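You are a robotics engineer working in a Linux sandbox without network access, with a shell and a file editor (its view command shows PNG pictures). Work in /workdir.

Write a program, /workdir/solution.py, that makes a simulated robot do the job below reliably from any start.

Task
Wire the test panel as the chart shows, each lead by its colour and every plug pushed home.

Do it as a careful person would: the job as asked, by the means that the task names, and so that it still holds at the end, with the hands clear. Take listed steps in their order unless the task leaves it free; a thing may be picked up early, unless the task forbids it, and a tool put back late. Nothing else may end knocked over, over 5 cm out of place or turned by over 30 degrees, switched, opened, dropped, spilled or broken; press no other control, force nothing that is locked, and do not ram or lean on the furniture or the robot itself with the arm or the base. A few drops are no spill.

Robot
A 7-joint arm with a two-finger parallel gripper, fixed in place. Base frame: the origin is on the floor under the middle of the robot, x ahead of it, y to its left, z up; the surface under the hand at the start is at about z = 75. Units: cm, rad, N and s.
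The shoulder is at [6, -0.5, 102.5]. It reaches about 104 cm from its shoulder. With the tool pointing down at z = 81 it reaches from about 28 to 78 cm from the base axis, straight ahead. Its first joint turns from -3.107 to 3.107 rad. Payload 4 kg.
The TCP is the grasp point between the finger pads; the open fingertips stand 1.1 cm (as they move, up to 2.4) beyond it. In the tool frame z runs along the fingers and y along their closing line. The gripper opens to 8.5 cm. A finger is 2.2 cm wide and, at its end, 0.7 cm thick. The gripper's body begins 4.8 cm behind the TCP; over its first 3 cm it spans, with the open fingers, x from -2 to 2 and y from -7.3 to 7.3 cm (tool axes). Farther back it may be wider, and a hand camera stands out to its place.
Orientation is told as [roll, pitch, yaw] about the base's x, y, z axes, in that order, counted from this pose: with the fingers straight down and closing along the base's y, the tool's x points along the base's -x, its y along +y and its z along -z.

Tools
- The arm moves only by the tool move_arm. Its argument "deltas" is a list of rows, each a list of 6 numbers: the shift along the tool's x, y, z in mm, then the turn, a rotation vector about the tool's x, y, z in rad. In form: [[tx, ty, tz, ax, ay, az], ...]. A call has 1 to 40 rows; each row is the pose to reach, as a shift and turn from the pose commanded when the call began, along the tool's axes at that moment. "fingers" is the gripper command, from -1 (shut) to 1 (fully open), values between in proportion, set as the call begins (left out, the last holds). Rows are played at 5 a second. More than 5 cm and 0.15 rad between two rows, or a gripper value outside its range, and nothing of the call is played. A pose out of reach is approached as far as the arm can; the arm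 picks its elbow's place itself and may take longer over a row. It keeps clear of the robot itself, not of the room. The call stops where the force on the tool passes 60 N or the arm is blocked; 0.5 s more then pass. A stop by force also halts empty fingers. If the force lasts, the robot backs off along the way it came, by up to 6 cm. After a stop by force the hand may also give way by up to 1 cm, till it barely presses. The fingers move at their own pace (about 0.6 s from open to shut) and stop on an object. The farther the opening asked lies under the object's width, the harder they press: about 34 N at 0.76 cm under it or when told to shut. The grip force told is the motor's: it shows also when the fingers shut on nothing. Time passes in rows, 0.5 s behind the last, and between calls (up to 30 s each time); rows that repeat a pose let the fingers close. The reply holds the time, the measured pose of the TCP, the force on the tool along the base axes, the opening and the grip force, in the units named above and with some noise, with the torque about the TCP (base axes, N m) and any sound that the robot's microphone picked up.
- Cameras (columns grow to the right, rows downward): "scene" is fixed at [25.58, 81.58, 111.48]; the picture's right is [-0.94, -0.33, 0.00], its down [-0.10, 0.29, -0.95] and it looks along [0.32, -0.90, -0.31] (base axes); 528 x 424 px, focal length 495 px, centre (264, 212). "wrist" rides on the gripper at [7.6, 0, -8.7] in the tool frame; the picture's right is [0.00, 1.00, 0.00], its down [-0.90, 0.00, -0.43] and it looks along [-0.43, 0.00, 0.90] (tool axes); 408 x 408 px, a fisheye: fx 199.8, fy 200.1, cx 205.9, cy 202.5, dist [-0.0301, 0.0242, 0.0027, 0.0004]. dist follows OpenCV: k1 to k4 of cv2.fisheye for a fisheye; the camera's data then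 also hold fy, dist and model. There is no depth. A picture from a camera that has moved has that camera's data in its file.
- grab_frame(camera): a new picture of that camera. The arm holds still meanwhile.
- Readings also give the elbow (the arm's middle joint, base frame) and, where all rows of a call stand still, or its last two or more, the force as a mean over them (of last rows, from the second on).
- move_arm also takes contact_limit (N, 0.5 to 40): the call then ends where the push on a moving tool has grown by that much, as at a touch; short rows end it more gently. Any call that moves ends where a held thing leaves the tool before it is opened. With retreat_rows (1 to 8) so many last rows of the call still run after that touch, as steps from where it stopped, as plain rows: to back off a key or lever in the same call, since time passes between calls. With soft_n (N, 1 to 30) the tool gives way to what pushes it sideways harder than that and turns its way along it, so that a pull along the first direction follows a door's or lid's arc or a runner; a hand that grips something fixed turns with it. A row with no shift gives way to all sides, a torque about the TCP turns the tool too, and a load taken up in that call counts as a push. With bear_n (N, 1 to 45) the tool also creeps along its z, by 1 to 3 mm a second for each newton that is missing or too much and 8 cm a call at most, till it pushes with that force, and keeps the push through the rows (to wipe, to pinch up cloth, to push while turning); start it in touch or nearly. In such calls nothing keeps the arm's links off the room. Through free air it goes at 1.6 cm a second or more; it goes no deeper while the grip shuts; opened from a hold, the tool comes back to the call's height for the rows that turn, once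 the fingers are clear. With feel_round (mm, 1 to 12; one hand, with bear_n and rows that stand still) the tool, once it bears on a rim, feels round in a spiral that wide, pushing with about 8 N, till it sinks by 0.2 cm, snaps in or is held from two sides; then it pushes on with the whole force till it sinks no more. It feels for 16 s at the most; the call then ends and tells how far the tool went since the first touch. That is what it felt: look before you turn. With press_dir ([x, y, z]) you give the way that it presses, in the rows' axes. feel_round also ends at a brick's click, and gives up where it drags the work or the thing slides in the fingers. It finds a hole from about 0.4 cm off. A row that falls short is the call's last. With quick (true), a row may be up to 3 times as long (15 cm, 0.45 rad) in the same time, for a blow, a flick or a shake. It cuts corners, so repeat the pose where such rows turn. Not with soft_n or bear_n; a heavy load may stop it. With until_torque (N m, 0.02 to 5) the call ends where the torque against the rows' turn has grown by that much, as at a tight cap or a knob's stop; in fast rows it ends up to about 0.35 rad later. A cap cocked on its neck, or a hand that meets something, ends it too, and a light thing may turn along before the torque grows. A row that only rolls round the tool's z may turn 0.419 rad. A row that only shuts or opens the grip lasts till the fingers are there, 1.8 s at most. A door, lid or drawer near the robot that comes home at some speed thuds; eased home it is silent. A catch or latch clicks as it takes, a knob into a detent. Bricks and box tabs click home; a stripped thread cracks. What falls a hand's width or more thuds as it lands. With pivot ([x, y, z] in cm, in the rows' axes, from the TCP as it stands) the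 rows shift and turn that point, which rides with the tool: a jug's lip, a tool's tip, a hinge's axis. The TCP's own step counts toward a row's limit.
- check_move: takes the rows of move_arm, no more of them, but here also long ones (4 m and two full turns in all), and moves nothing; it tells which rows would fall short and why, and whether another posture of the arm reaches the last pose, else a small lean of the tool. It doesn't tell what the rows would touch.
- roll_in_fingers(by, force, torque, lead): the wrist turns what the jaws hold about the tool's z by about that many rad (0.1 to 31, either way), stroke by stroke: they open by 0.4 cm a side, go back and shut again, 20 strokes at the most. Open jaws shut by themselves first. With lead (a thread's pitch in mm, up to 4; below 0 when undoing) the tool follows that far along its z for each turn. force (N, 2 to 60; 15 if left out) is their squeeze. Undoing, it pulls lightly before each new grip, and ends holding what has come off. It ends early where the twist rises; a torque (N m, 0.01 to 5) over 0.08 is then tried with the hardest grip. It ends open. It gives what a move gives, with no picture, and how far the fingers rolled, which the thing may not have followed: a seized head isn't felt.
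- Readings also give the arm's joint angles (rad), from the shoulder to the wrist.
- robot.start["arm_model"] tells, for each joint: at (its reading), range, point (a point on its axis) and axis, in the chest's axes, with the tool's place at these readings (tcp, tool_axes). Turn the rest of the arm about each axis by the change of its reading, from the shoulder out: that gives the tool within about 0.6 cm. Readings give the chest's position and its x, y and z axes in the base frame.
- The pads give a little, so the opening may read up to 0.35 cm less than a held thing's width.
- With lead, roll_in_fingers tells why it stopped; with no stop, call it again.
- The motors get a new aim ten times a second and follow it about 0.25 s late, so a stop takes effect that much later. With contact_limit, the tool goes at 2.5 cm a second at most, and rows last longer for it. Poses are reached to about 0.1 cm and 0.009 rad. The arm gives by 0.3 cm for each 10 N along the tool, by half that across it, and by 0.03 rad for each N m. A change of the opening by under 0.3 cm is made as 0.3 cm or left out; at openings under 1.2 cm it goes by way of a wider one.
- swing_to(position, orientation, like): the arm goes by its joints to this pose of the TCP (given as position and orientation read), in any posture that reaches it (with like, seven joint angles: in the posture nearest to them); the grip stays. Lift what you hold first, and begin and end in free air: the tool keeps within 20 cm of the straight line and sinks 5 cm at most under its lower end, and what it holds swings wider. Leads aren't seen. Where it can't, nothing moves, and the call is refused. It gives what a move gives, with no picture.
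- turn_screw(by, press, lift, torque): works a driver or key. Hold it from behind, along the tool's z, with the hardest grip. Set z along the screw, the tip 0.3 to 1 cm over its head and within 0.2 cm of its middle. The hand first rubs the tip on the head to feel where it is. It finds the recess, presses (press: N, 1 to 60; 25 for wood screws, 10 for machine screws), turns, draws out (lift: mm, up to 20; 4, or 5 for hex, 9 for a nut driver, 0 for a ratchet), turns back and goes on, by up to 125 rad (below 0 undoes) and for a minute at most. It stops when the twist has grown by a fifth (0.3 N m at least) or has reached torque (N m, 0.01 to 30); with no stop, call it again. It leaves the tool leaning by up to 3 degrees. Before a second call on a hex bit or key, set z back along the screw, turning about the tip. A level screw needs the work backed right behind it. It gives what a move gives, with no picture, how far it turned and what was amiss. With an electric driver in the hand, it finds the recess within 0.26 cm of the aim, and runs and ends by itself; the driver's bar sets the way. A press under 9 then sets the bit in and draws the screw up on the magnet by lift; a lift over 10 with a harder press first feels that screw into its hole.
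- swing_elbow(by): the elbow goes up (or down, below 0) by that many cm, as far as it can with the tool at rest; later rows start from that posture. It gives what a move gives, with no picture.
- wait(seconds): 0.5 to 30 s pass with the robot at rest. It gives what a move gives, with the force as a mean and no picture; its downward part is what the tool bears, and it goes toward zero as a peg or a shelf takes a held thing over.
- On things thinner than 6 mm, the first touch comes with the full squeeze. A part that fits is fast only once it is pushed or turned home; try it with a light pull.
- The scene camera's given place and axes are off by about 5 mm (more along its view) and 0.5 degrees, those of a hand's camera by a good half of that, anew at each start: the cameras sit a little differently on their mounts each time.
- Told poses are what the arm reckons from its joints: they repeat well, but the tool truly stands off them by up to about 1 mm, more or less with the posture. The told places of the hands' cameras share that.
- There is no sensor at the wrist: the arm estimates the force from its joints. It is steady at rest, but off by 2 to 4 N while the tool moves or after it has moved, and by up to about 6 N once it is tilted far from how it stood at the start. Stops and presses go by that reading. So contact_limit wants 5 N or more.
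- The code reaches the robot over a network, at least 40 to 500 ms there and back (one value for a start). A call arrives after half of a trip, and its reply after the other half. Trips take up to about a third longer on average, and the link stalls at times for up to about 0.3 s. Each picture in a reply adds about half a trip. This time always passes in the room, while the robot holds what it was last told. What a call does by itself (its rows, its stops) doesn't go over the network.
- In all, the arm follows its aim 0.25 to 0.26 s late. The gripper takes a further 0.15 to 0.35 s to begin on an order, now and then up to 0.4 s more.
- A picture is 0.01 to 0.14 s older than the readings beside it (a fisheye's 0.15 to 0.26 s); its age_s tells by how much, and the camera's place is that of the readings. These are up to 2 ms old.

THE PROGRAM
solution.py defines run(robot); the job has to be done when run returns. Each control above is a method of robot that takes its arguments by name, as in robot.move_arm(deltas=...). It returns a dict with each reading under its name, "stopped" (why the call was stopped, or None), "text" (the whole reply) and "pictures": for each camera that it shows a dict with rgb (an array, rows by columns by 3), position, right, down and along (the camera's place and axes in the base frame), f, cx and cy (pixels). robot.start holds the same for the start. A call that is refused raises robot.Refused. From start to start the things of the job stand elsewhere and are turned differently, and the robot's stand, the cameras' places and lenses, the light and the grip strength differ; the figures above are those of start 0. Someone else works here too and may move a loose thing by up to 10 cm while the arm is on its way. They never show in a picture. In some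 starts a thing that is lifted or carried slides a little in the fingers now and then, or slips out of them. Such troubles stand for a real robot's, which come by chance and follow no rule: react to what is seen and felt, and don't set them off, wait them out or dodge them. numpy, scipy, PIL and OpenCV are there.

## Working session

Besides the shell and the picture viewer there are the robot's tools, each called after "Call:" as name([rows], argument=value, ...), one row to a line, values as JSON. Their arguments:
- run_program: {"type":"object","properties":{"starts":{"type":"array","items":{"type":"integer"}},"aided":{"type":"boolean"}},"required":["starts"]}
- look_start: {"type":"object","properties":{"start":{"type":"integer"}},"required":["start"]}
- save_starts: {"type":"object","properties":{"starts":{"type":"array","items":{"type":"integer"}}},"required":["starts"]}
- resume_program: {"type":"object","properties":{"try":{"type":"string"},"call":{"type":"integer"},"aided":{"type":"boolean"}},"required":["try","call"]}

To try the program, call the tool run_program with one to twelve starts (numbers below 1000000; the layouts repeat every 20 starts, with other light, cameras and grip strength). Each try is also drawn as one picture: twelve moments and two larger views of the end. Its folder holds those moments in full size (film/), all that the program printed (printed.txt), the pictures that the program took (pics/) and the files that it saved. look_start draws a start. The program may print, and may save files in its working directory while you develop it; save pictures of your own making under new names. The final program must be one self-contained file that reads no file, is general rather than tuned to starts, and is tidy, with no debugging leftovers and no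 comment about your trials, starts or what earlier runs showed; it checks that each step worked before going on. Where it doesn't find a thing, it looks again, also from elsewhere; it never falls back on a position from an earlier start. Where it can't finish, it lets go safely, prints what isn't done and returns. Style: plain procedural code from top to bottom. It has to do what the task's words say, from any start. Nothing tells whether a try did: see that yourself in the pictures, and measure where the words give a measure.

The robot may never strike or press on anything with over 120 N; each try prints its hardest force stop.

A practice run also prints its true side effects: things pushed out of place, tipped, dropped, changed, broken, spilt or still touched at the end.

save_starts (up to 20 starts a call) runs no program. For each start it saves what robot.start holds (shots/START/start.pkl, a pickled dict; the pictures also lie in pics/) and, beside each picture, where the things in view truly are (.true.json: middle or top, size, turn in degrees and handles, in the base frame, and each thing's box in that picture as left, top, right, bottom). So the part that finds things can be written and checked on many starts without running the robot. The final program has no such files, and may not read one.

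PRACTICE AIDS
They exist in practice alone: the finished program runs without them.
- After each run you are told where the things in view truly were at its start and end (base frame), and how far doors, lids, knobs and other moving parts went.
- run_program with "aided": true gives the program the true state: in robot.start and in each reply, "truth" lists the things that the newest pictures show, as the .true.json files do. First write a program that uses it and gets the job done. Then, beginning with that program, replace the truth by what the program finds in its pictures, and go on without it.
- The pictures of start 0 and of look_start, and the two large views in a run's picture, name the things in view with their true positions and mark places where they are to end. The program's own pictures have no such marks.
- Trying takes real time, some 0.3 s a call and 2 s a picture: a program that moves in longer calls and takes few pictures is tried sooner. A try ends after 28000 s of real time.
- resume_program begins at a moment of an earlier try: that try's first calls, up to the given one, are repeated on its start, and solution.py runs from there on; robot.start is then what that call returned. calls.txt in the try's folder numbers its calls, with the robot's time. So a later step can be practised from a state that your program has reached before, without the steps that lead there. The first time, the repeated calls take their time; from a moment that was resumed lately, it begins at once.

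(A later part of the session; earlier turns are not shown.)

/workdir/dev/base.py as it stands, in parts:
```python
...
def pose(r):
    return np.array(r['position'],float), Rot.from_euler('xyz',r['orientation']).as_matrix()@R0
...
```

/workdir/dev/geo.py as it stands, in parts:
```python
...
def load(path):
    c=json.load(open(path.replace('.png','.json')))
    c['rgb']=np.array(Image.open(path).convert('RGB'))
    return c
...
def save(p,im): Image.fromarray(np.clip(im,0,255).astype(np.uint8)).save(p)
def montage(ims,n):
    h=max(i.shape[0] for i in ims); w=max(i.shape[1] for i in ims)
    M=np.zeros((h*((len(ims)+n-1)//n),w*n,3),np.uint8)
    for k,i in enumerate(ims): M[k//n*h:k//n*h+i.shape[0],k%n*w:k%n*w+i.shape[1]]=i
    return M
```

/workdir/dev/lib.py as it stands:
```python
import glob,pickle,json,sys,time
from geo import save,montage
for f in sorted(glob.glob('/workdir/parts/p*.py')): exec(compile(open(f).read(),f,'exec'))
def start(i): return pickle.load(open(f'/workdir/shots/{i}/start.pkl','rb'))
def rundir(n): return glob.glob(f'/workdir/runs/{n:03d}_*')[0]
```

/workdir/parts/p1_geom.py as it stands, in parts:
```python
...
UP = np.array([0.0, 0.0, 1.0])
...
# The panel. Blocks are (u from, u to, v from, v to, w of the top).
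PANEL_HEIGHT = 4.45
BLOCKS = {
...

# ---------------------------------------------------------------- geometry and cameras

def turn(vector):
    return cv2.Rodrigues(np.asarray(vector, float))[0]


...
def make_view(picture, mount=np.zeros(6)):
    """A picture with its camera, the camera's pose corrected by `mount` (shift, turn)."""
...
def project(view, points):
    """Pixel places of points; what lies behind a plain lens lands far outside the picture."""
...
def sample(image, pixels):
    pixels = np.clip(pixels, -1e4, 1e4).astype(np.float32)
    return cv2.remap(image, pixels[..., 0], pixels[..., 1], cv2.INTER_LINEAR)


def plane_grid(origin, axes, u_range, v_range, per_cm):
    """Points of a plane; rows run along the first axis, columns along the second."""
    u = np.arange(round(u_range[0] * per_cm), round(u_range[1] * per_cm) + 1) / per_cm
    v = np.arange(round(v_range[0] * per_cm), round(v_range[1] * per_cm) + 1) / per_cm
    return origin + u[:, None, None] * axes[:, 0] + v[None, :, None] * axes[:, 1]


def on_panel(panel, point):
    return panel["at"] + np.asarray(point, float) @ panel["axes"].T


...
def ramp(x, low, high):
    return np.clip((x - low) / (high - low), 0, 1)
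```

Call:
run_program(starts=[9,10,3,1], aided=true)

```text
start 9: the program ran to its end; ended at 49 s after 29 calls; force stops 0; side effects: none; picture: runs/008_start9/film.png
truly, at the start (base frame, cm): blue lead middle [39.3, 1.8, 75.4]; blue plug middle [43.3, 16.1, 75.6], turned -15.0 degrees; blue plug middle [35.5, -12.5, 75.6], turned -15.0 degrees; yellow lead middle [47.6, 27.7, 75.4]; yellow plug middle [46.0, 42.4, 75.6], turned 6.0 degrees; yellow plug middle [49.3, 13.0, 75.6], turned 9.0 degrees; white lead middle [45.7, 6.5, 75.3]; white plug middle [49.9, 20.5, 75.4], turned -16.0 degrees; white plug middle [41.7, -7.6, 75.4], turned -16.0 degrees; red lead middle [55.6, 37.5, 75.3]; red plug middle [54.7, 52.2, 75.5], turned 3.0 degrees; red plug middle [56.4, 22.9, 75.5], turned 3.0 degrees
truly, at the end (base frame, cm): blue lead middle [39.3, 1.8, 75.4]; blue plug middle [43.3, 16.1, 75.6], turned -15.0 degrees; blue plug middle [35.5, -12.5, 75.6], turned -15.0 degrees; yellow lead middle [47.6, 27.7, 75.4]; yellow plug middle [46.0, 42.4, 75.6], turned 6.0 degrees; yellow plug middle [49.3, 13.0, 75.6], turned 9.0 degrees; white lead middle [45.7, 6.5, 75.3]; white plug middle [49.9, 20.5, 75.4], turned -16.0 degrees; white plug middle [41.7, -7.6, 75.4], turned -16.0 degrees; red lead middle [55.6, 37.5, 75.3]; red plug middle [54.7, 52.2, 75.5], turned 3.0 degrees; red plug middle [56.4, 22.9, 75.5], turned 3.0 degrees; wiring chart middle [88.4, 25.8, 88.3], turned -91.0 degrees
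ictures': {}}
-1 {'stopped': None, 'text': 'would fall short: row 7, 8 (row 7: joint 7 at its end (1 is at the shoulder); short by 0.2 cm and 0.419 rad; another posture of the arm reaches the last pose)', 'would fall short': 'row 7, 8 (row 7: joint 7 at its end (1 is at the shoulder); short by 0.2 cm and 0.419 rad; another posture of the arm reaches the last pose)', 'truth': [{'name': 'blue lead', 'centre': [39.3, 1.8, 75.4], 'corners': [[36.1, -10.3, 75.6], [36.1, -10.3, 75.6], [42.7, 14.0, 75.6], [42.7, 14.0, 75.6]], 'top_z': 75.7}, {'name': 'blue plug', 'centre': [43.3, 16.1, 75.6], 'size': [1.5, 1.2, 4.9], 'yaw': -15.0, 'tilt': 90, 'foot_top_z': [75.0, 76.2]}, {'name': 'blue plug', 'centre': [35.5, -12.5, 75.6], 'size': [1.5, 1.2, 4.9], 'yaw': -15.0, 'tilt': 90, 'foot_top_z': [75.0, 76.2]}, {'name': 'yellow lead', 'centre': [47.6, 27.7, 75.4], 'corners': [[46.3, 40.2, 75.6], [48.9, 15.2, 75.7], [48.9, 15.2, 75.7], [46.3, 40.2, 75.6]], 'top_z': 75.8}, {'name': 'yellow plug', 'centre': [46.0, 42.4, 75.6], 'size': [1.5, 1.2, 4.9], 'yaw': 6.0, 'tilt': 90, 'foot_top_z': [75.0, 76.2]}, {'name': 'yellow plug', 'centre': [49.3, 13.0, 75.6], 'size': [1.5, 1.2, 4.9], 'yaw': 9.0, 'tilt': 88, 'foot_top_z': [75.0, 76.3]}, {'name': 'white lead', 'centre': [45.7, 6.5, 75.3], 'corners': [[42.3, -5.6, 75.4], [42.3, -5.6, 75.4], [49.4, 18.6, 75.4], [49.4, 18.6, 75.4]], 'top_z': 75.5}, {'name': 'white plug', 'centre': [49.9, 20.5, 75.4], 'size': [1.6, 0.9, 4.5], 'yaw': -16.0, 'tilt': 90, 'foot_top_z': [75.0, 75.9]}, {'name': 'white plug', 'centre': [41.7, -7.6, 75.4], 'size': [1.6, 0.9, 4.5], 'yaw': -16.0, 'tilt': 90, 'foot_top_z': [75.0, 75.9]}, {'name': 'red lead', 'centre': [55.6, 37.5, 75.3], 'corners': [[54.8, 50.1, 75.5], [56.3, 24.9, 75.5], [56.3, 24.9, 75.5], [54.8, 50.1, 75.5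]], 'top_z': 75.6}, {'name': 'red plug', 'centre': [54.7, 52.2, 75.5], 'size': [1.1, 1.1, 4.6], 'yaw': 3.0, 'tilt': 90, 'foot_top_z': [75.0, 76.1]}, {'name': 'red plug', 'centre': [56.4, 22.9, 75.5], 'size': [1.1, 1.1, 4.6], 'yaw': 3.0, 'tilt': 90, 'foot_top_z': [75.0, 76.1]}, {'name': 'wiring chart', 'centre': [88.4, 25.8, 88.3], 'size': [42.0, 18.8, 26.5], 'yaw': -91.0, 'tilt': 0, 'foot_top_z': [75.0, 101.5]}], 'pictures': {}}
   t47.4 [46.52, 16.75, 95.46] [-0.    0.1  -1.47] F [0.3, -0.2, 1.2] w 8.5 q [-0.21  0.5  -0.78  1.68  0.29  1.07  1.04] el 139.59  
   t49.1 [46.51, 16.76, 95.42] [-0.    0.1  -1.47] F [0.5, 0.3, 1.9] w 8.5 q [ 0.06  0.41 -0.37  1.69  0.05  1.04  1.25] el 141.19

start 10: the program ran to its end; ended at 49 s after 29 calls; force stops 0; side effects: none; picture: runs/008_start10/film.png
truly, at the start (base frame, cm): blue lead middle [46.4, -3.5, 75.4]; blue plug middle [48.6, 11.2, 75.6], turned -8.0 degrees; blue plug middle [44.4, -18.2, 75.6], turned -8.0 degrees; yellow lead middle [47.7, 33.0, 75.4]; yellow plug middle [48.1, 47.8, 75.6], turned -2.0 degrees; yellow plug middle [47.3, 18.1, 75.6], turned -2.0 degrees; white lead middle [54.6, -4.3, 75.3]; white plug middle [56.2, 10.3, 75.4], turned -6.0 degrees; white plug middle [53.1, -18.8, 75.4], turned -6.0 degrees; red lead middle [43.4, 30.1, 75.3]; red plug middle [42.7, 44.7, 75.5], turned 3.0 degrees; red plug middle [44.0, 15.4, 75.5], turned 3.0 degrees
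truly, at the end (base frame, cm): blue lead middle [46.4, -3.5, 75.4]; blue plug middle [48.6, 11.2, 75.6], turned -8.0 degrees; blue plug middle [44.4, -18.2, 75.6], turned -8.0 degrees; yellow lead middle [47.7, 33.0, 75.4]; yellow plug middle [48.1, 47.8, 75.6], turned -2.0 degrees; yellow plug middle [47.3, 18.1, 75.6], turned -2.0 degrees; white lead middle [54.6, -4.3, 75.3]; white plug middle [56.2, 10.3, 75.4], turned -6.0 degrees; white plug middle [53.1, -18.8, 75.4], turned -6.0 degrees; red lead middle [43.4, 30.1, 75.3]; red plug middle [42.7, 44.7, 75.5], turned 3.0 degrees; red plug middle [44.0, 15.4, 75.5], turned 3.0 degrees; wiring chart middle [90.1, 14.3, 88.3], turned -90.0 degrees
'pictures': {}}
-1 {'stopped': None, 'text': 'would fall short: row 7, 8 (row 7: joint 7 at its end (1 is at the shoulder); short by 0.2 cm and 0.367 rad; another posture of the arm reaches the last pose)', 'would fall short': 'row 7, 8 (row 7: joint 7 at its end (1 is at the shoulder); short by 0.2 cm and 0.367 rad; another posture of the arm reaches the last pose)', 'truth': [{'name': 'blue lead', 'centre': [46.4, -3.5, 75.4], 'corners': [[44.7, -16.0, 75.6], [44.7, -16.0, 75.6], [48.2, 9.0, 75.6], [48.2, 9.0, 75.6]], 'top_z': 75.7}, {'name': 'blue plug', 'centre': [48.6, 11.2, 75.6], 'size': [1.5, 1.2, 4.9], 'yaw': -8.0, 'tilt': 90, 'foot_top_z': [75.0, 76.2]}, {'name': 'blue plug', 'centre': [44.4, -18.2, 75.6], 'size': [1.5, 1.2, 4.9], 'yaw': -8.0, 'tilt': 90, 'foot_top_z': [75.0, 76.2]}, {'name': 'yellow lead', 'centre': [47.7, 33.0, 75.4], 'corners': [[47.3, 20.4, 75.6], [47.3, 20.4, 75.6], [48.0, 45.6, 75.6], [48.0, 45.6, 75.6]], 'top_z': 75.7}, {'name': 'yellow plug', 'centre': [48.1, 47.8, 75.6], 'size': [1.5, 1.2, 4.9], 'yaw': -2.0, 'tilt': 90, 'foot_top_z':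 [75.0, 76.2]}, {'name': 'yellow plug', 'centre': [47.3, 18.1, 75.6], 'size': [1.5, 1.2, 4.9], 'yaw': -2.0, 'tilt': 90, 'foot_top_z': [75.0, 76.2]}, {'name': 'white lead', 'centre': [54.6, -4.3, 75.3], 'corners': [[53.3, -16.8, 75.4], [53.3, -16.8, 75.4], [56.0, 8.3, 75.4], [56.0, 8.3, 75.4]], 'top_z': 75.5}, {'name': 'white plug', 'centre': [56.2, 10.3, 75.4], 'size': [1.6, 0.9, 4.5], 'yaw': -6.0, 'tilt': 90, 'foot_top_z': [75.0, 75.9]}, {'name': 'white plug', 'centre': [53.1, -18.8, 75.4], 'size': [1.6, 0.9, 4.5], 'yaw': -6.0, 'tilt': 90, 'foot_top_z': [75.0, 75.9]}, {'name': 'red lead', 'centre': [43.4, 30.1, 75.3], 'corners': [[42.8, 42.7, 75.5], [43.9, 17.5, 75.5], [43.9, 17.5, 75.5], [42.8, 42.7, 75.5]], 'top_z': 75.6}, {'name': 'red plug', 'centre': [42.7, 44.7, 75.5], 'size': [1.1, 1.1, 4.6], 'yaw': 3.0, 'tilt': 90, 'foot_top_z': [75.0, 76.1]}, {'name': 'red plug', 'centre': [44.0, 15.4, 75.5], 'size': [1.1, 1.1, 4.6], 'yaw': 3.0, 'tilt': 90, 'foot_top_z': [75.0, 76.1]}, {'name': 'wiring chart', 'centre': [90.1, 14.3, 88.3], 'size': [42.0, 18.8, 26.5], 'yaw': -90.0, 'tilt': 0, 'foot_top_z': [75.0, 101.5]}], 'pictures': {}}
   t47.1 [46.45, 16.75, 95.34] [ 0.    0.1  -1.61] F [1.0, 0.1, 0.1] w 8.5 q [ 1.01  0.51  1.03  1.74 -0.58  1.18  1.73] el 138.91  
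   t49.1 [46.48, 16.72, 95.37] [ 0.    0.1  -1.61] F [0.6, 0.8, -0.1] w 8.5 q [ 0.61  0.38  0.4   1.73 -0.28  1.05  1.43] el 141.5

start 3: the program ran to its end; ended at 58 s after 29 calls; force stops 0; side effects: none; picture: runs/008_start3/film.png
truly, at the start (base frame, cm): blue lead middle [5.8, -37.8, 75.4]; blue plug middle [19.6, -32.4, 75.6], turned -68.0 degrees; blue plug middle [-8.0, -43.4, 75.6], turned -68.0 degrees; yellow lead middle [42.7, -39.3, 75.4]; yellow plug middle [56.9, -34.8, 75.6], turned -73.0 degrees; yellow plug middle [28.5, -43.6, 75.6], turned -73.0 degrees; white lead middle [-1.5, -47.3, 75.3]; white plug middle [13.2, -47.4, 75.4], turned -90.0 degrees; white plug middle [-16.1, -47.4, 75.4], turned -90.0 degrees; red lead middle [42.2, -51.3, 75.3]; red plug middle [56.7, -53.7, 75.5], turned -100.0 degrees; red plug middle [27.7, -48.6, 75.5], turned -100.0 degrees
truly, at the end (base frame, cm): blue lead middle [5.8, -37.8, 75.4]; blue plug middle [19.6, -32.4, 75.6], turned -68.0 degrees; blue plug middle [-8.0, -43.4, 75.6], turned -68.0 degrees; yellow lead middle [42.7, -39.3, 75.4]; yellow plug middle [56.9, -34.8, 75.6], turned -73.0 degrees; yellow plug middle [28.5, -43.6, 75.6], turned -73.0 degrees; white lead middle [-1.5, -47.3, 75.3]; white plug middle [13.2, -47.4, 75.4], turned -90.0 degrees; white plug middle [-16.1, -47.4, 75.4], turned -90.0 degrees; red lead middle [42.2, -51.3, 75.3]; red plug middle [56.7, -53.7, 75.5], turned -100.0 degrees; red plug middle [27.7, -48.6, 75.5], turned -100.0 degrees; wiring chart middle [25.5, -85.0, 88.3], turned 180.0 degrees
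 fall short: row 7, 8, 9 (row 7: joint 7 at its end (1 is at the shoulder); short by 0.4 cm and 0.838 rad; another posture of the arm reaches the last pose)', 'would fall short': 'row 7, 8, 9 (row 7: joint 7 at its end (1 is at the shoulder); short by 0.4 cm and 0.838 rad; another posture of the arm reaches the last pose)', 'truth': [{'name': 'blue lead', 'centre': [5.8, -37.8, 75.4], 'corners': [[17.5, -33.2, 75.6], [-5.9, -42.6, 75.6], [-5.9, -42.6, 75.6], [17.5, -33.2, 75.6]], 'top_z': 75.7}, {'name': 'blue plug', 'centre': [19.6, -32.4, 75.6], 'size': [1.5, 1.2, 4.9], 'yaw': -68.0, 'tilt': 90, 'foot_top_z': [75.0, 76.2]}, {'name': 'blue plug', 'centre': [-8.0, -43.4, 75.6], 'size': [1.5, 1.2, 4.9], 'yaw': -68.0, 'tilt': 90, 'foot_top_z': [75.0, 76.2]}, {'name': 'yellow lead', 'centre': [42.7, -39.3, 75.4], 'corners': [[54.7, -35.5, 75.6], [30.7, -42.9, 75.6], [30.7, -42.9, 75.6], [54.7, -35.5, 75.6]], 'top_z': 75.7}, {'name': 'yellow plug', 'centre': [56.9, -34.8, 75.6], 'size': [1.5, 1.2, 4.9], 'yaw': -73.0, 'tilt': 90, 'foot_top_z': [75.0, 76.2]}, {'name': 'yellow plug', 'centre': [28.5, -43.6, 75.6], 'size': [1.5, 1.2, 4.9], 'yaw': -73.0, 'tilt': 90, 'foot_top_z': [75.0, 76.2]}, {'name': 'white lead', 'centre': [-1.5, -47.3, 75.3], 'corners': [[11.1, -47.4, 75.4], [-14.1, -47.4, 75.4], [-14.1, -47.4, 75.4], [11.1, -47.4, 75.4]], 'top_z': 75.5}, {'name': 'white plug', 'centre': [13.2, -47.4, 75.4], 'size': [1.6, 0.9, 4.5], 'yaw': -90.0, 'tilt': 90, 'foot_top_z': [75.0, 75.9]}, {'name': 'white plug', 'centre': [-16.1, -47.4, 75.4], 'size': [1.6, 0.9, 4.5], 'yaw': -90.0, 'tilt': 90, 'foot_top_z': [75.0, 75.9]}, {'name': 'red lead', 'centre': [42.2, -51.3, 75.3], 'corners': [[29.8, -49.0, 75.5], [29.8, -49.0, 75.5], [54.6, -53.3, 75.5], [54.6, -53.3, 75.5]], 'top_z':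 75.6}, {'name': 'red plug', 'centre': [56.7, -53.7, 75.5], 'size': [1.1, 1.1, 4.6], 'yaw': -100.0, 'tilt': 90, 'foot_top_z': [75.0, 76.1]}, {'name': 'red plug', 'centre': [27.7, -48.6, 75.5], 'size': [1.1, 1.1, 4.6], 'yaw': -100.0, 'tilt': 90, 'foot_top_z': [75.0, 76.1]}, {'name': 'wiring chart', 'centre': [25.5, -85.0, 88.3], 'size': [42.0, 18.8, 26.5], 'yaw': 180.0, 'tilt': 0, 'foot_top_z': [75.0, 101.5]}], 'pictures': {}}
   t57.2 [21.78, -41.58, 95.41] [ 0.    0.1  -2.84] F [1.5, 0.3, -2.2] w 8.53 q [-1.35  0.41 -0.1   1.66 -0.07  1.07  1.59] el 141.1  
   t58.3 [21.78, -41.59, 95.41] [ 0.    0.1  -2.84] F [1.5, 0.3, -2.2] w 8.53 q [-1.35  0.41 -0.1   1.66 -0.07  1.07  1.59] el 141.1

start 1: the program ran to its end; ended at 52 s after 29 calls; force stops 0; side effects: none; picture: runs/008_start1/film.png
truly, at the start (base frame, cm): blue lead middle [43.1, 6.0, 75.4]; blue plug middle [48.4, 19.8, 75.6], turned -21.0 degrees; blue plug middle [37.5, -7.8, 75.6], turned -25.0 degrees; yellow lead middle [52.9, 35.2, 75.4]; yellow plug middle [47.7, 49.2, 75.6], turned 20.0 degrees; yellow plug middle [57.9, 21.3, 75.6], turned 20.0 degrees; white lead middle [61.8, 8.7, 75.3]; white plug middle [62.6, 23.3, 75.4], turned -3.0 degrees; white plug middle [61.2, -5.9, 75.4], turned -3.0 degrees; red lead middle [51.8, 26.6, 75.3]; red plug middle [53.4, 41.2, 75.5], turned -6.0 degrees; red plug middle [50.1, 12.0, 75.5], turned -9.0 degrees
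truly, at the end (base frame, cm): blue lead middle [43.1, 6.0, 75.4]; blue plug middle [48.4, 19.8, 75.6], turned -21.0 degrees; blue plug middle [37.5, -7.8, 75.6], turned -25.0 degrees; yellow lead middle [52.9, 35.2, 75.4]; yellow plug middle [47.7, 49.2, 75.6], turned 20.0 degrees; yellow plug middle [57.9, 21.3, 75.6], turned 20.0 degrees; white lead middle [61.8, 8.7, 75.3]; white plug middle [62.6, 23.3, 75.4], turned -3.0 degrees; white plug middle [61.2, -5.9, 75.4], turned -3.0 degrees; red lead middle [51.8, 26.6, 75.3]; red plug middle [53.4, 41.2, 75.5], turned -6.0 degrees; red plug middle [50.1, 12.0, 75.5], turned -9.0 degrees; wiring chart middle [94.3, 17.7, 88.3], turned -89.0 degrees
tures': {}}
-1 {'stopped': None, 'text': 'would fall short: row 7, 8, 9 (row 7: joint 7 at its end (1 is at the shoulder); short by 0.5 cm and 0.96 rad; another posture of the arm reaches the last pose)', 'would fall short': 'row 7, 8, 9 (row 7: joint 7 at its end (1 is at the shoulder); short by 0.5 cm and 0.96 rad; another posture of the arm reaches the last pose)', 'truth': [{'name': 'blue lead', 'centre': [43.1, 6.0, 75.4], 'corners': [[38.5, -5.7, 75.6], [38.5, -5.7, 75.6], [47.6, 17.7, 75.6], [47.6, 17.7, 75.6]], 'top_z': 75.7}, {'name': 'blue plug', 'centre': [48.4, 19.8, 75.6], 'size': [1.5, 1.2, 4.9], 'yaw': -21.0, 'tilt': 90, 'foot_top_z': [75.0, 76.2]}, {'name': 'blue plug', 'centre': [37.5, -7.8, 75.6], 'size': [1.5, 1.2, 4.9], 'yaw': -25.0, 'tilt': 90, 'foot_top_z': [75.0, 76.2]}, {'name': 'yellow lead', 'centre': [52.9, 35.2, 75.4], 'corners': [[48.5, 47.1, 75.6], [57.2, 23.4, 75.6], [57.2, 23.4, 75.6], [48.5, 47.1, 75.6]], 'top_z': 75.7}, {'name': 'yellow plug', 'centre': [47.7, 49.2, 75.6], 'size': [1.5, 1.2, 4.9], 'yaw': 20.0, 'tilt': 90, 'foot_top_z':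 [75.0, 76.2]}, {'name': 'yellow plug', 'centre': [57.9, 21.3, 75.6], 'size': [1.5, 1.2, 4.9], 'yaw': 20.0, 'tilt': 90, 'foot_top_z': [75.0, 76.2]}, {'name': 'white lead', 'centre': [61.8, 8.7, 75.3], 'corners': [[62.5, 21.3, 75.4], [61.3, -3.9, 75.4], [61.3, -3.9, 75.4], [62.5, 21.3, 75.4]], 'top_z': 75.5}, {'name': 'white plug', 'centre': [62.6, 23.3, 75.4], 'size': [1.6, 0.9, 4.5], 'yaw': -3.0, 'tilt': 90, 'foot_top_z': [75.0, 75.9]}, {'name': 'white plug', 'centre': [61.2, -5.9, 75.4], 'size': [1.6, 0.9, 4.5], 'yaw': -3.0, 'tilt': 90, 'foot_top_z': [75.0, 75.9]}, {'name': 'red lead', 'centre': [51.8, 26.6, 75.3], 'corners': [[50.4, 14.0, 75.5], [50.4, 14.0, 75.5], [53.2, 39.1, 75.5], [53.2, 39.1, 75.5]], 'top_z': 75.6}, {'name': 'red plug', 'centre': [53.4, 41.2, 75.5], 'size': [1.1, 1.1, 4.6], 'yaw': -6.0, 'tilt': 90, 'foot_top_z': [75.0, 76.1]}, {'name': 'red plug', 'centre': [50.1, 12.0, 75.5], 'size': [1.1, 1.1, 4.6], 'yaw': -9.0, 'tilt': 90, 'foot_top_z': [75.0, 76.1]}, {'name': 'wiring chart', 'centre': [94.3, 17.7, 88.3], 'size': [42.0, 18.8, 26.5], 'yaw': -89.0, 'tilt': 0, 'foot_top_z': [75.0, 101.5]}], 'pictures': {}}
   t51.4 [51.6, 16.85, 95.46] [-0.    0.1  -1.22] F [0.8, 0.5, 0.1] w 8.53 q [ 0.41  0.5   0.18  1.51 -0.2   1.16  1.75] el 139.31  
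   t52.4 [51.6, 16.79, 95.4] [ 0.    0.1  -1.22] F [0.1, 0.4, -0.7] w 8.53 q [ 0.4   0.5   0.18  1.51 -0.2   1.16  1.76] el 139.41
```

```bash
cd /workdir; ls -l --time-style=full-iso runs/*/printed.txt | tail -4; grep -h -e ^lock -e ^panel runs/0{08,09,10,11}*/printed.txt
```

```text
-rw-r--r-- 1 agent agent 6653 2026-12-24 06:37:14.842298814 +0000 runs/008_start1/printed.txt
-rw-r--r-- 1 agent agent 6621 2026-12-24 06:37:15.142298800 +0000 runs/008_start10/printed.txt
-rw-r--r-- 1 agent agent 6729 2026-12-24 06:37:18.170298664 +0000 runs/008_start3/printed.txt
-rw-r--r-- 1 agent agent 6625 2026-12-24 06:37:09.546299051 +0000 runs/008_start9/printed.txt
lock [71.33333333 16.66666667 79.45      ] 0.9108755
panel [71.60551598 16.76291869 79.41623912] -0.0023725463673580347 mount [-0.1519  0.0033 -0.1537 -0.0023  0.0019  0.0011] 35 0.11312558028434694
lock [66.16666667 16.5        79.45      ] 0.90617144
panel [66.46495395 16.71919661 79.4022522 ] -9.624273410611789e-05 mount [ 0.0934  0.004  -0.0446 -0.0043  0.0016 -0.0032] 38 0.12159514747843758
lock [ 21.83333333 -61.33333333  79.45      ] 0.9072046
panel [ 21.74748161 -61.58919738  79.39842357] -1.572199977371481 mount [-0.1078  0.3539  0.2394  0.0053 -0.0013 -0.0053] 37 0.09699229850684077
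lock [66.60226836 16.71264797 79.45      ] 0.91573703
panel [66.53804775 16.81002959 79.43792065] 0.0026787770930992998 mount [0.0171 0.052  0.1765 0.0033 0.0002 0.0014] 35 0.0951234939836354grep: runs/009*/printed.txt: No such file or directory
grep: runs/010*/printed.txt: No such file or directory
grep: runs/011*/printed.txt: No such file or directory
```

```bash
cd /workdir; grep -h -o -e "^-\?1 {'stopped': None, 'text': '[^']*'" runs/008*/printed.txt | cut -c1-150; cat > dev/t2.py <<'EOF'
from lib import *
ims=[]
for s in (9,10,1):
    sh=pickle.load(open(f'runs/008_start{s}/shots.pkl','rb'))
    ims+=[sh[i]['rgb'] for i in (6,7,8,11)]
save('pics/a.png',montage(ims,4))
for s in (9,10,3,1):
    sh=pickle.load(open(f'runs/008_start{s}/shots.pkl','rb'))
    for i in (6,8):
        c=sh[i]; v=make_view(c,c['mount']); out={}
        for t in c['truth']:
            if 'plug' in t['name']:
                p=np.array(t['centre']); p[2]=t['foot_top_z'][1]; u=project(v,p)
                if 0<u[0]<407 and 0<u[1]<230: out[t['name'][:3]]=c['rgb'][int(round(u[1])),int(round(u[0]))].tolist()
        print(s,i,out,'table',np.median(c['rgb'][120:220,150:260].reshape(-1,3),0))
EOF
python3 dev/t2.py
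```

```text
1 {'stopped': None, 'text': 'every row is in reach'
-1 {'stopped': None, 'text': 'would fall short: row 7, 8, 9 (row 7: joint 7 at its end (1 is at the shoulder); short by 0.5 cm and 0.96 rad; another p
1 {'stopped': None, 'text': 'every row is in reach'
-1 {'stopped': None, 'text': 'would fall short: row 7, 8 (row 7: joint 7 at its end (1 is at the shoulder); short by 0.2 cm and 0.367 rad; another pos
1 {'stopped': None, 'text': 'every row is in reach'
-1 {'stopped': None, 'text': 'would fall short: row 7, 8, 9 (row 7: joint 7 at its end (1 is at the shoulder); short by 0.4 cm and 0.838 rad; another 
1 {'stopped': None, 'text': 'every row is in reach'
-1 {'stopped': None, 'text': 'would fall short: row 7, 8 (row 7: joint 7 at its end (1 is at the shoulder); short by 0.2 cm and 0.419 rad; another pos
9 6 {'blu': [75, 112, 176], 'yel': [255, 253, 76], 'whi': [255, 254, 237], 'red': [244, 87, 66]} table [255. 231. 167.]
9 8 {'blu': [116, 155, 233], 'yel': [255, 240, 97], 'whi': [254, 253, 255], 'red': [255, 123, 110]} table [222. 185. 132.]
10 6 {'blu': [62, 109, 192], 'yel': [241, 216, 71], 'whi': [226, 235, 227], 'red': [197, 64, 55]} table [211. 195. 154.]
10 8 {'blu': [82, 123, 197], 'yel': [236, 211, 86], 'whi': [228, 238, 231], 'red': [193, 106, 104]} table [93. 85. 70.]
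3 6 {'blu': [76, 118, 193], 'yel': [254, 225, 74], 'whi': [255, 253, 238], 'red': [231, 80, 68]} table [221. 191. 143.]
3 8 {'blu': [70, 107, 174], 'yel': [231, 193, 50], 'whi': [215, 212, 197], 'red': [190, 64, 53]} table [103. 105.  97.]
1 6 {'blu': [47, 78, 133], 'yel': [221, 182, 48], 'whi': [212, 204, 185], 'red': [184, 60, 49]} table [189. 160. 116.]
1 8 {'blu': [68, 97, 151], 'yel': [214, 176, 56], 'whi': [211, 203, 183], 'red': [166, 91, 66]} table [76. 69. 59.]
```

View /workdir/pics/a.png

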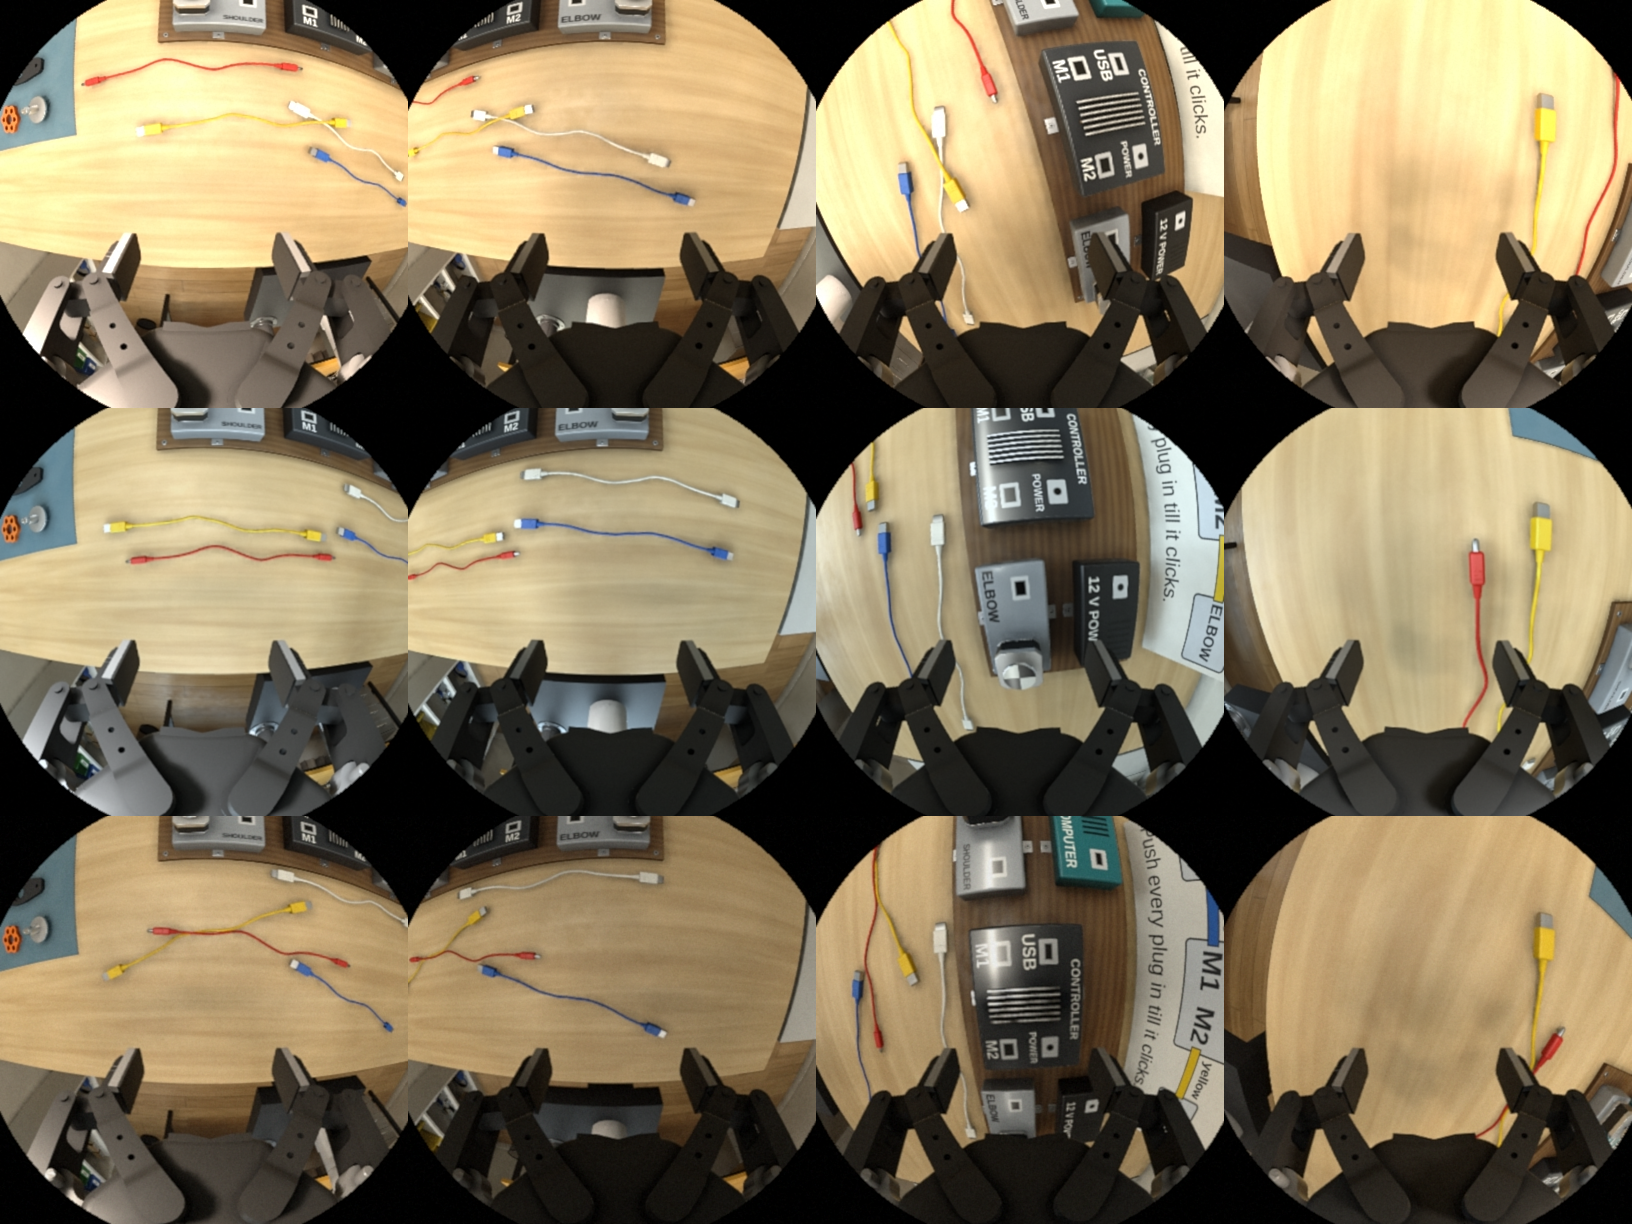

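```bash
cd /workdir; cat >> parts/p1_geom.py <<'EOF'


def to_plane(view, pixel, height):
    """The point at that height which the fisheye shows at that pixel."""
    flat = (np.asarray(pixel, float) - view["centre"]) / view["f"]
    angle = bent = np.linalg.norm(flat) + 1e-9
    for _ in range(8):
        angle = bent / np.polyval([*view["dist"][::-1], 1], angle ** 2)
    ray = view["axes"] @ [*(flat * np.sin(angle) / bent), np.cos(angle)]
    return view["at"] + ray * (height - view["at"][2]) / ray[2]
EOF
python3 - <<'EOF'
s=open('/workdir/parts/p1_geom.py').read()
s=s.replace('''

# ---------------------------------------------------------------- geometry''','''
# The plugs: the grip's length, half width, half thickness and edge radius; the metal tip's
# length, half width and half thickness. A tapering sleeve joins the grip to the cable.
DRIVE_PLUG = {"grip": (2.6, 0.75, 0.6, 0.12), "tip": (1.2, 0.6, 0.4), "round": False}
PLUGS = {"blue": DRIVE_PLUG, "yellow": DRIVE_PLUG,
         "white": {"grip": (2.5, 0.8, 0.45, 0.12), "tip": (0.9, 0.6, 0.23), "round": False},
         "red": {"grip": (2.6, 0.55, 0.55, 0.28), "tip": (0.9, 0.28, 0.28), "round": True}}
SLEEVE = 1.1
WOOD = np.array([1.0, 0.885, 0.71])  # the table's hue where the white lead looks white


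# ---------------------------------------------------------------- geometry''',1)
s=s.replace("PANEL_HEIGHT = 4.45","PANEL_HEIGHT = 4.42")
open('/workdir/parts/p1_geom.py','w').write(s)
EOF
cat > parts/p3_plugs.py <<'EOF'


# ---------------------------------------------------------------- finding the leads

def colour_gains(views, panel):
    """Gains that undo the hand camera's colour cast, from the bare table in front of the panel."""
    grid = plane_grid(on_panel(panel, [0, 0, -PANEL_HEIGHT]), panel["axes"], (-30, -9), (-30, 30), 1)
    wood = np.concatenate([sample(view["rgb"], project(view, grid)).reshape(-1, 3) for view in views])
    wood = wood[(wood[:, 0] < 245) & (wood[:, 0] > 90) & (wood[:, 2] < 0.85 * wood[:, 0])]
    return WOOD / np.median(wood / wood[:, :1], 0)


def colour_map(view, colour, gains):
    """For each pixel, the share of it (0 to 1) that has that lead's colour."""
    if colour not in view:
        rgb = cv2.GaussianBlur(view["rgb"], (0, 0), 0.5)
        r, g, b = np.moveaxis(rgb * gains.astype(np.float32), 2, 0)
        top = np.maximum(np.maximum(r, g), b) + 12
        if colour == "blue":
            share = ramp((b - r) / top, -0.2, 0.5) * ramp((b - g) / top, -0.08, 0.06)
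            share *= ramp(cv2.dilate((b - np.maximum(r, g)) / top, np.ones((5, 5))), 0.15, 0.24)
        elif colour == "red":
            share = ramp(np.minimum(r - 2 * g + b, r - g) / top, 0.02, 0.5)
        elif colour == "yellow":
            share = ramp((np.minimum(r, g) - b) / top, 0.2, 0.55)
        else:
            wide = np.ones((45, 45), np.uint8)
            light = cv2.blur(cv2.dilate(cv2.medianBlur(g.astype(np.uint8), 15), wide), (31, 31)) + 1.0
            share = ramp(np.minimum(r, b) / np.maximum(np.maximum(r, b), 1), 0.76, 0.95) * ramp(g / light, 0.45, 0.7)
        view[colour] = share.astype(np.float32)
    return view[colour]


def spot_plugs(view, colour, gains, panel):
    """Plugs of that colour on the table in front of the panel, the likeliest first: (score, pose)."""
    per_cm, (length, half_width, half_thick, _) = 4, PLUGS[colour]["grip"]
    origin = on_panel(panel, [0, 0, 2 * half_thick - PANEL_HEIGHT])
    grid = plane_grid(origin, panel["axes"], (-48, 12), (-62, 62), per_cm)
    share = sample(colour_map(view, colour, gains), project(view, grid))
    if colour == "white":
        share -= cv2.morphologyEx(share, cv2.MORPH_OPEN, np.ones((13, 13)))
    u, v = np.mgrid[-22:23, -22:23] / per_cm

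    def mean_in(along, across, low, high, inner, outer):
        patch = ((along > low) & (along < high) & (abs(across) >= inner) & (abs(across) < outer)).astype(np.float32)
        return cv2.filter2D(share, -1, patch / patch.sum())

    angles, scores = np.radians(np.arange(0, 360, 12)), []
    for angle in angles:
        frame = u * np.cos(angle) + v * np.sin(angle), v * np.cos(angle) - u * np.sin(angle)
        grip = np.minimum(mean_in(*frame, -length / 2, 0, 0, half_width), mean_in(*frame, 0, length / 2, 0, half_width))
        flanks = mean_in(*frame, -1.5, 1.5, half_width + 0.5, half_width + 1.1)
        cable = mean_in(*frame, -4.4, -2.2, 0, 0.7)
        beside = mean_in(*frame, -4.4, -2.2, 1.0, 1.6)
        ahead = mean_in(*frame, 2.6, 4.2, 0, 0.7)
        scores.append((grip - flanks) * (0.5 + 0.5 * np.clip((cable - beside - ahead) / 0.15, -0.8, 1)))
    best, which = np.max(scores, 0), np.argmax(scores, 0)
    found = []
    for i, j in np.argwhere((best == cv2.dilate(best, np.ones((13, 13)))) & (best > 0.25)):
        axes = panel["axes"] @ turn(angles[which[i, j]] * UP)
        found.append((float(best[i, j]), (grid[i, j] - half_thick * UP + axes[:, 0] * length / 2, axes)))
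    return sorted(found, key=lambda item: -item[0])


def plug_parts(colour):
    """Corner points of a plug's convex parts: grip, sleeve, start of the cable and metal tip."""
    (length, wide, thick, edge), tip = PLUGS[colour]["grip"], PLUGS[colour]["tip"]
    signs = np.array([(a, b, c) for a in (-1, 1) for b in (-1, 1) for c in (-1, 1)])
    ball = [*np.eye(3), *(1 - np.eye(3)) / np.sqrt(2)]
    grip = np.concatenate([signs * ([length / 2 - edge, wide - edge, thick - edge] + edge * b) for b in ball])
    ring = np.array([(0, np.cos(a), np.sin(a)) for a in np.arange(12) * np.pi / 6])

    def tube(x0, r0, x1, r1):
        return np.concatenate([ring * r0 + [x0, 0, 0], ring * r1 + [x1, 0, 0]])

    back = -length - SLEEVE
    return [grip - [length / 2, 0, 0], tube(-length, 0.4, back, 0.24), tube(back, 0.19, back - 1.0, 0.19),
            signs * [tip[0] / 2, tip[1], tip[2]] + [tip[0] / 2, 0, 0]]


def outside(view, points, pixels):
    """How far, in pixels, each pixel lies outside the outline of a convex part (below 0 inside)."""
    hull = cv2.convexHull(project(view, points).astype(np.float32))[:, 0].astype(float)
    edges = np.roll(hull, -1, 0) - hull
    size = np.linalg.norm(edges, axis=1)
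    normals = (edges[:, ::-1] * [1, -1])[size > 1e-3] / size[size > 1e-3, None]
    return (pixels @ normals.T - (normals * hull[size > 1e-3]).sum(1)).max(1)


def place_points(pose, points):
    return pose[0] + np.asarray(points, float) @ pose[1].T


def fit_plug(views, colour, gains, pose, slack, blurs=(2.5, 1.0), veil=None):
    """Moves a plug's model until its outlines match the pictures; returns the pose and the match (0 to 1).

    `slack` tells how far the pose may give along and about the plug's axes. `veil` lists convex
    things that may hide a part of the plug.
    """
    parts, slack, middle = plug_parts(colour), np.asarray(slack, float), np.array([-1.3, 0, 0])

    def moved(x):
        axes = pose[1] @ turn(x[3:] * slack[3:])
        return pose[0] + pose[1] @ (x[:3] * slack[:3] + middle) - axes @ middle, axes

    def outline(view, trial, pixels, blur):
        gap = np.min([outside(view, place_points(trial, part), pixels) for part in parts[:3]], 0)
        return 1 / (1 + np.exp(np.clip(1.7 * gap / blur, -30, 30)))

    def errors(x):
        return np.concatenate([outline(view, moved(x), pixels, blur) - seen for view, pixels, seen in patches] + [0.5 * x])

    x, match = np.zeros(6), 0.0
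    for blur in blurs:
        patches = []
        for view in views:
            corners = [place_points(moved(x), part) for part in parts]
            box = project(view, np.concatenate(corners[:2]))
            low = np.maximum(box.min(0) - 3 * blur - 2, 0).astype(int)
            high = np.minimum(box.max(0) + 3 * blur + 3, view["rgb"].shape[1::-1]).astype(int)
            stride = 2 if blur > 2 else 1
            pixels = np.mgrid[low[0]:max(high[0], low[0]):stride, low[1]:max(high[1], low[1]):stride].reshape(2, -1).T
            keep = np.minimum(outside(view, corners[0], pixels), outside(view, corners[1], pixels)) < 3 * blur + 1
            if blur < 2:
                keep &= outside(view, corners[3], pixels) > (1.5 if colour == "white" else -2.0)
            for points in veil or []:
                keep &= outside(view, points, pixels) > 1.0
            share = colour_map(view, colour, gains)
            share = cv2.GaussianBlur(share, (0, 0), np.sqrt(blur ** 2 - 1)) if blur > 1 else share
            if keep.sum() > 40:
                patches.append((view, pixels[keep], share[pixels[keep, 1], pixels[keep, 0]]))
        if len(patches) < len(views):
            return pose, 0.0
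        x = least_squares(errors, x, loss="soft_l1", f_scale=0.3, diff_step=None, jac=lambda y: slopes(errors, y),
                          max_nfev=12, ftol=2e-3).x
        drawn = [(outline(view, moved(x), pixels, blur), seen) for view, pixels, seen in patches]
        match = np.mean([1 - ((a - b) ** 2).sum() / (a ** 2).sum().clip(1) for a, b in drawn])
    return moved(x), float(match)


def slopes(function, x):
    base = function(x)
    return np.array([(function(x + 0.01 * step) - base) / 0.01 for step in np.eye(len(x))]).T
EOF
cat > dev/t3.py <<'EOF'
from lib import *
def truth_pose(t,other=None):
    return np.array(t['centre'])
def overlay(v,colour,pose,g,h=45,k=4):
    c=project(v,place_points(pose,[-1.3,0,0])); x0,y0=(c-h).astype(int)
    M=np.float32([[k,0,-x0*k+(k-1)/2],[0,k,-y0*k+(k-1)/2]])
    a=cv2.warpAffine(v['rgb'],M,(2*h*k,2*h*k),flags=cv2.INTER_CUBIC).clip(0,255).astype(np.uint8)
    b=cv2.warpAffine(np.dstack([colour_map(v,colour,g)*255]*3),M,(2*h*k,2*h*k)).clip(0,255).astype(np.uint8)
    for part in plug_parts(colour):
        u=(project(v,place_points(pose,part))-[x0,y0])*k+(k-1)/2
        cv2.polylines(b,[np.round(cv2.convexHull(u.astype(np.float32))).astype(int)],True,(255,0,255))
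    return a,b
if __name__=='__main__':
  ims=[]
  for s in (9,10,3,1):
    sh=pickle.load(open(f'runs/008_start{s}/shots.pkl','rb')); P=sh[-1]['panel']
    V=[make_view(c,sh[-1]['mount']) for c in sh]; g=colour_gains(V[:8],P)
    T={(t['name'],tuple(t['centre'])):t for c in sh for t in c['truth'] if 'plug' in t['name']}
    print('start',s,g.round(3))
    for colour in PLUGS:
        out=[]
        for i in (6,7):
            for sc,p in spot_plugs(V[i],colour,g,P)[:3]:
                c=place_points(p,[-1.25,0,0]); t=min((t for t in T.values() if colour in t['name']),key=lambda t:np.linalg.norm(c-t['centre']))
                out.append(f"{i}:{sc:.2f}/{np.linalg.norm(c-t['centre']):.1f}")
        print('  ',colour,*out)
    for colour,ii in (('white',(8,9)),('yellow',(10,11))):
        c0=np.mean([V[i]['at'] for i in ii],0)
        cands=[p for i in (6,7) for sc,p in spot_plugs(V[i],colour,g,P)[:2]]
        p=min(cands,key=lambda p:np.linalg.norm(p[0]-c0)); t0=time.time()
        for roll in (0,1.57):
            q,m=fit_plug([V[i] for i in ii],colour,g,(p[0],p[1]@turn([roll,0,0])),[1,1,1,.5,.5,.5],(4,2.5,1,1))
            L=PLUGS[colour]; c=place_points(q,[(L['tip'][0]-L['grip'][0]-SLEEVE)/2,0,0]); t=min((t for t in T.values() if colour in t['name']),key=lambda t:np.linalg.norm(c-t['centre']))
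            print('     fit',colour,round(m,3),((c-t['centre'])@p[1]).round(2),np.degrees(Rotation.from_matrix(q[1]).as_euler('xyz')).round(1),t['yaw'],t['tilt'],round(time.time()-t0,1))
            if roll==0 and s in (9,1):
                for i in ii: ims+=overlay(V[i],colour,q,g,35,3)
  save('pics/a.png',montage(ims,8))
EOF
python3 dev/t3.py
```

```text
start 9 [1.    1.064 1.211]
   blue 6:0.85/1.0 6:0.85/0.2 6:0.33/51.9 7:0.91/0.6 7:0.86/0.2 7:0.43/32.6
   yellow 6:0.90/0.7 6:0.52/1.1 7:0.78/1.6 7:0.62/0.3
   white 6:1.00/30.2 6:0.93/25.1 6:0.89/49.9 7:0.94/0.2 7:0.93/24.0 7:0.90/35.5
   red 6:0.85/0.5 6:0.82/0.5 7:0.84/0.6
     fit white 0.483 [-20.9   12.6    2.37] [29.9  6.5 99.2] -16.0 90 0.2
     fit white 0.504 [-21.51  12.36   2.12] [68.9 -2.2 79.5] -16.0 90 0.3
     fit yellow 0.9 [-0.05 -0.08 -0.17] [-58.1   1.7  94.6] 6.0 90 0.2
     fit yellow 0.901 [-0.06 -0.07 -0.16] [122.4   1.5  94.8] 6.0 90 0.3
start 10 [1.    0.963 0.998]
   blue 6:0.87/0.2 6:0.40/58.1 7:0.91/0.4 7:0.86/0.6 7:0.54/39.5
   yellow 6:0.85/0.6 6:0.71/0.8 7:0.69/0.1
   white 6:0.98/57.2 6:0.98/36.1 6:0.97/0.3 7:0.97/0.1 7:0.95/0.3 7:0.88/44.1
   red 6:0.86/0.3 6:0.78/0.2 7:0.82/0.2 7:0.78/1.4
     fit white 0.972 [-0.1   0.2   0.13] [13.8 -2.2 84.9] -6.0 90 0.2
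     fit white 0.918 [-0.1   0.23  0.14] [95.9 -2.3 85.7] -6.0 90 0.5
     fit yellow 0.956 [-0.17  0.13 -0.15] [20.2 -0.7 88.2] -2.0 90 0.2
     fit yellow 0.954 [-0.18  0.13 -0.19] [98.1 -0.3 88.3] -2.0 90 0.3
start 3 [1.    1.022 1.109]
   blue 6:0.93/0.2 6:0.35/50.5 7:0.92/0.5 7:0.91/0.5 7:0.49/29.3
   yellow 6:0.89/0.6 6:0.88/0.5 7:0.83/0.2 7:0.28/7.6 7:0.27/12.4
   white 6:0.99/32.3 6:0.94/49.7 6:0.90/29.2 7:0.96/19.2 7:0.93/0.1 7:0.92/0.2
   red 6:0.91/0.5 6:0.90/0.4 6:0.36/6.7 7:0.86/0.2 7:0.26/7.9
     fit white 0.959 [-0.04  0.08  0.25] [28.3 -4.9  0.3] -90.0 90 0.2
     fit white 0.974 [-0.04  0.09  0.2 ] [84.1 -3.4  0.4] -90.0 90 0.3
     fit yellow 0.98 [-0.16 -0.03 -0.14] [ 6.1  0.2 16.7] -73.0 90 0.2
     fit yellow 0.974 [-0.17 -0.02 -0.16] [91.3  0.4 16.7] -73.0 90 0.4
start 1 [1.    1.046 1.174]
   blue 6:0.86/0.1 6:0.85/0.9 6:0.34/48.8 7:0.91/0.7 7:0.85/0.4 7:0.54/30.2
   yellow 6:0.87/0.5 6:0.81/0.6 7:0.83/0.4
   white 6:1.00/47.9 6:0.97/0.3 6:0.96/38.0 7:0.97/0.4 7:0.97/0.2 7:0.96/9.5
   red 6:0.84/0.5 6:0.79/0.3 7:0.80/0.2 7:0.74/1.1
     fit white 0.977 [-0.05  0.03  0.13] [20.8 -3.1 87.4] -3.0 90 0.5
     fit white 0.948 [-0.06  0.05  0.12] [89.8 -3.1 88.2] -3.0 90 0.8
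     fit yellow 0.974 [-0.2  -0.08 -0.04] [ 25.7  -2.2 109.8] 20.0 90 0.3
     fit yellow 0.973 [-0.2  -0.08 -0.1 ] [ 91.5  -1.3 109.8] 20.0 90 0.6
```

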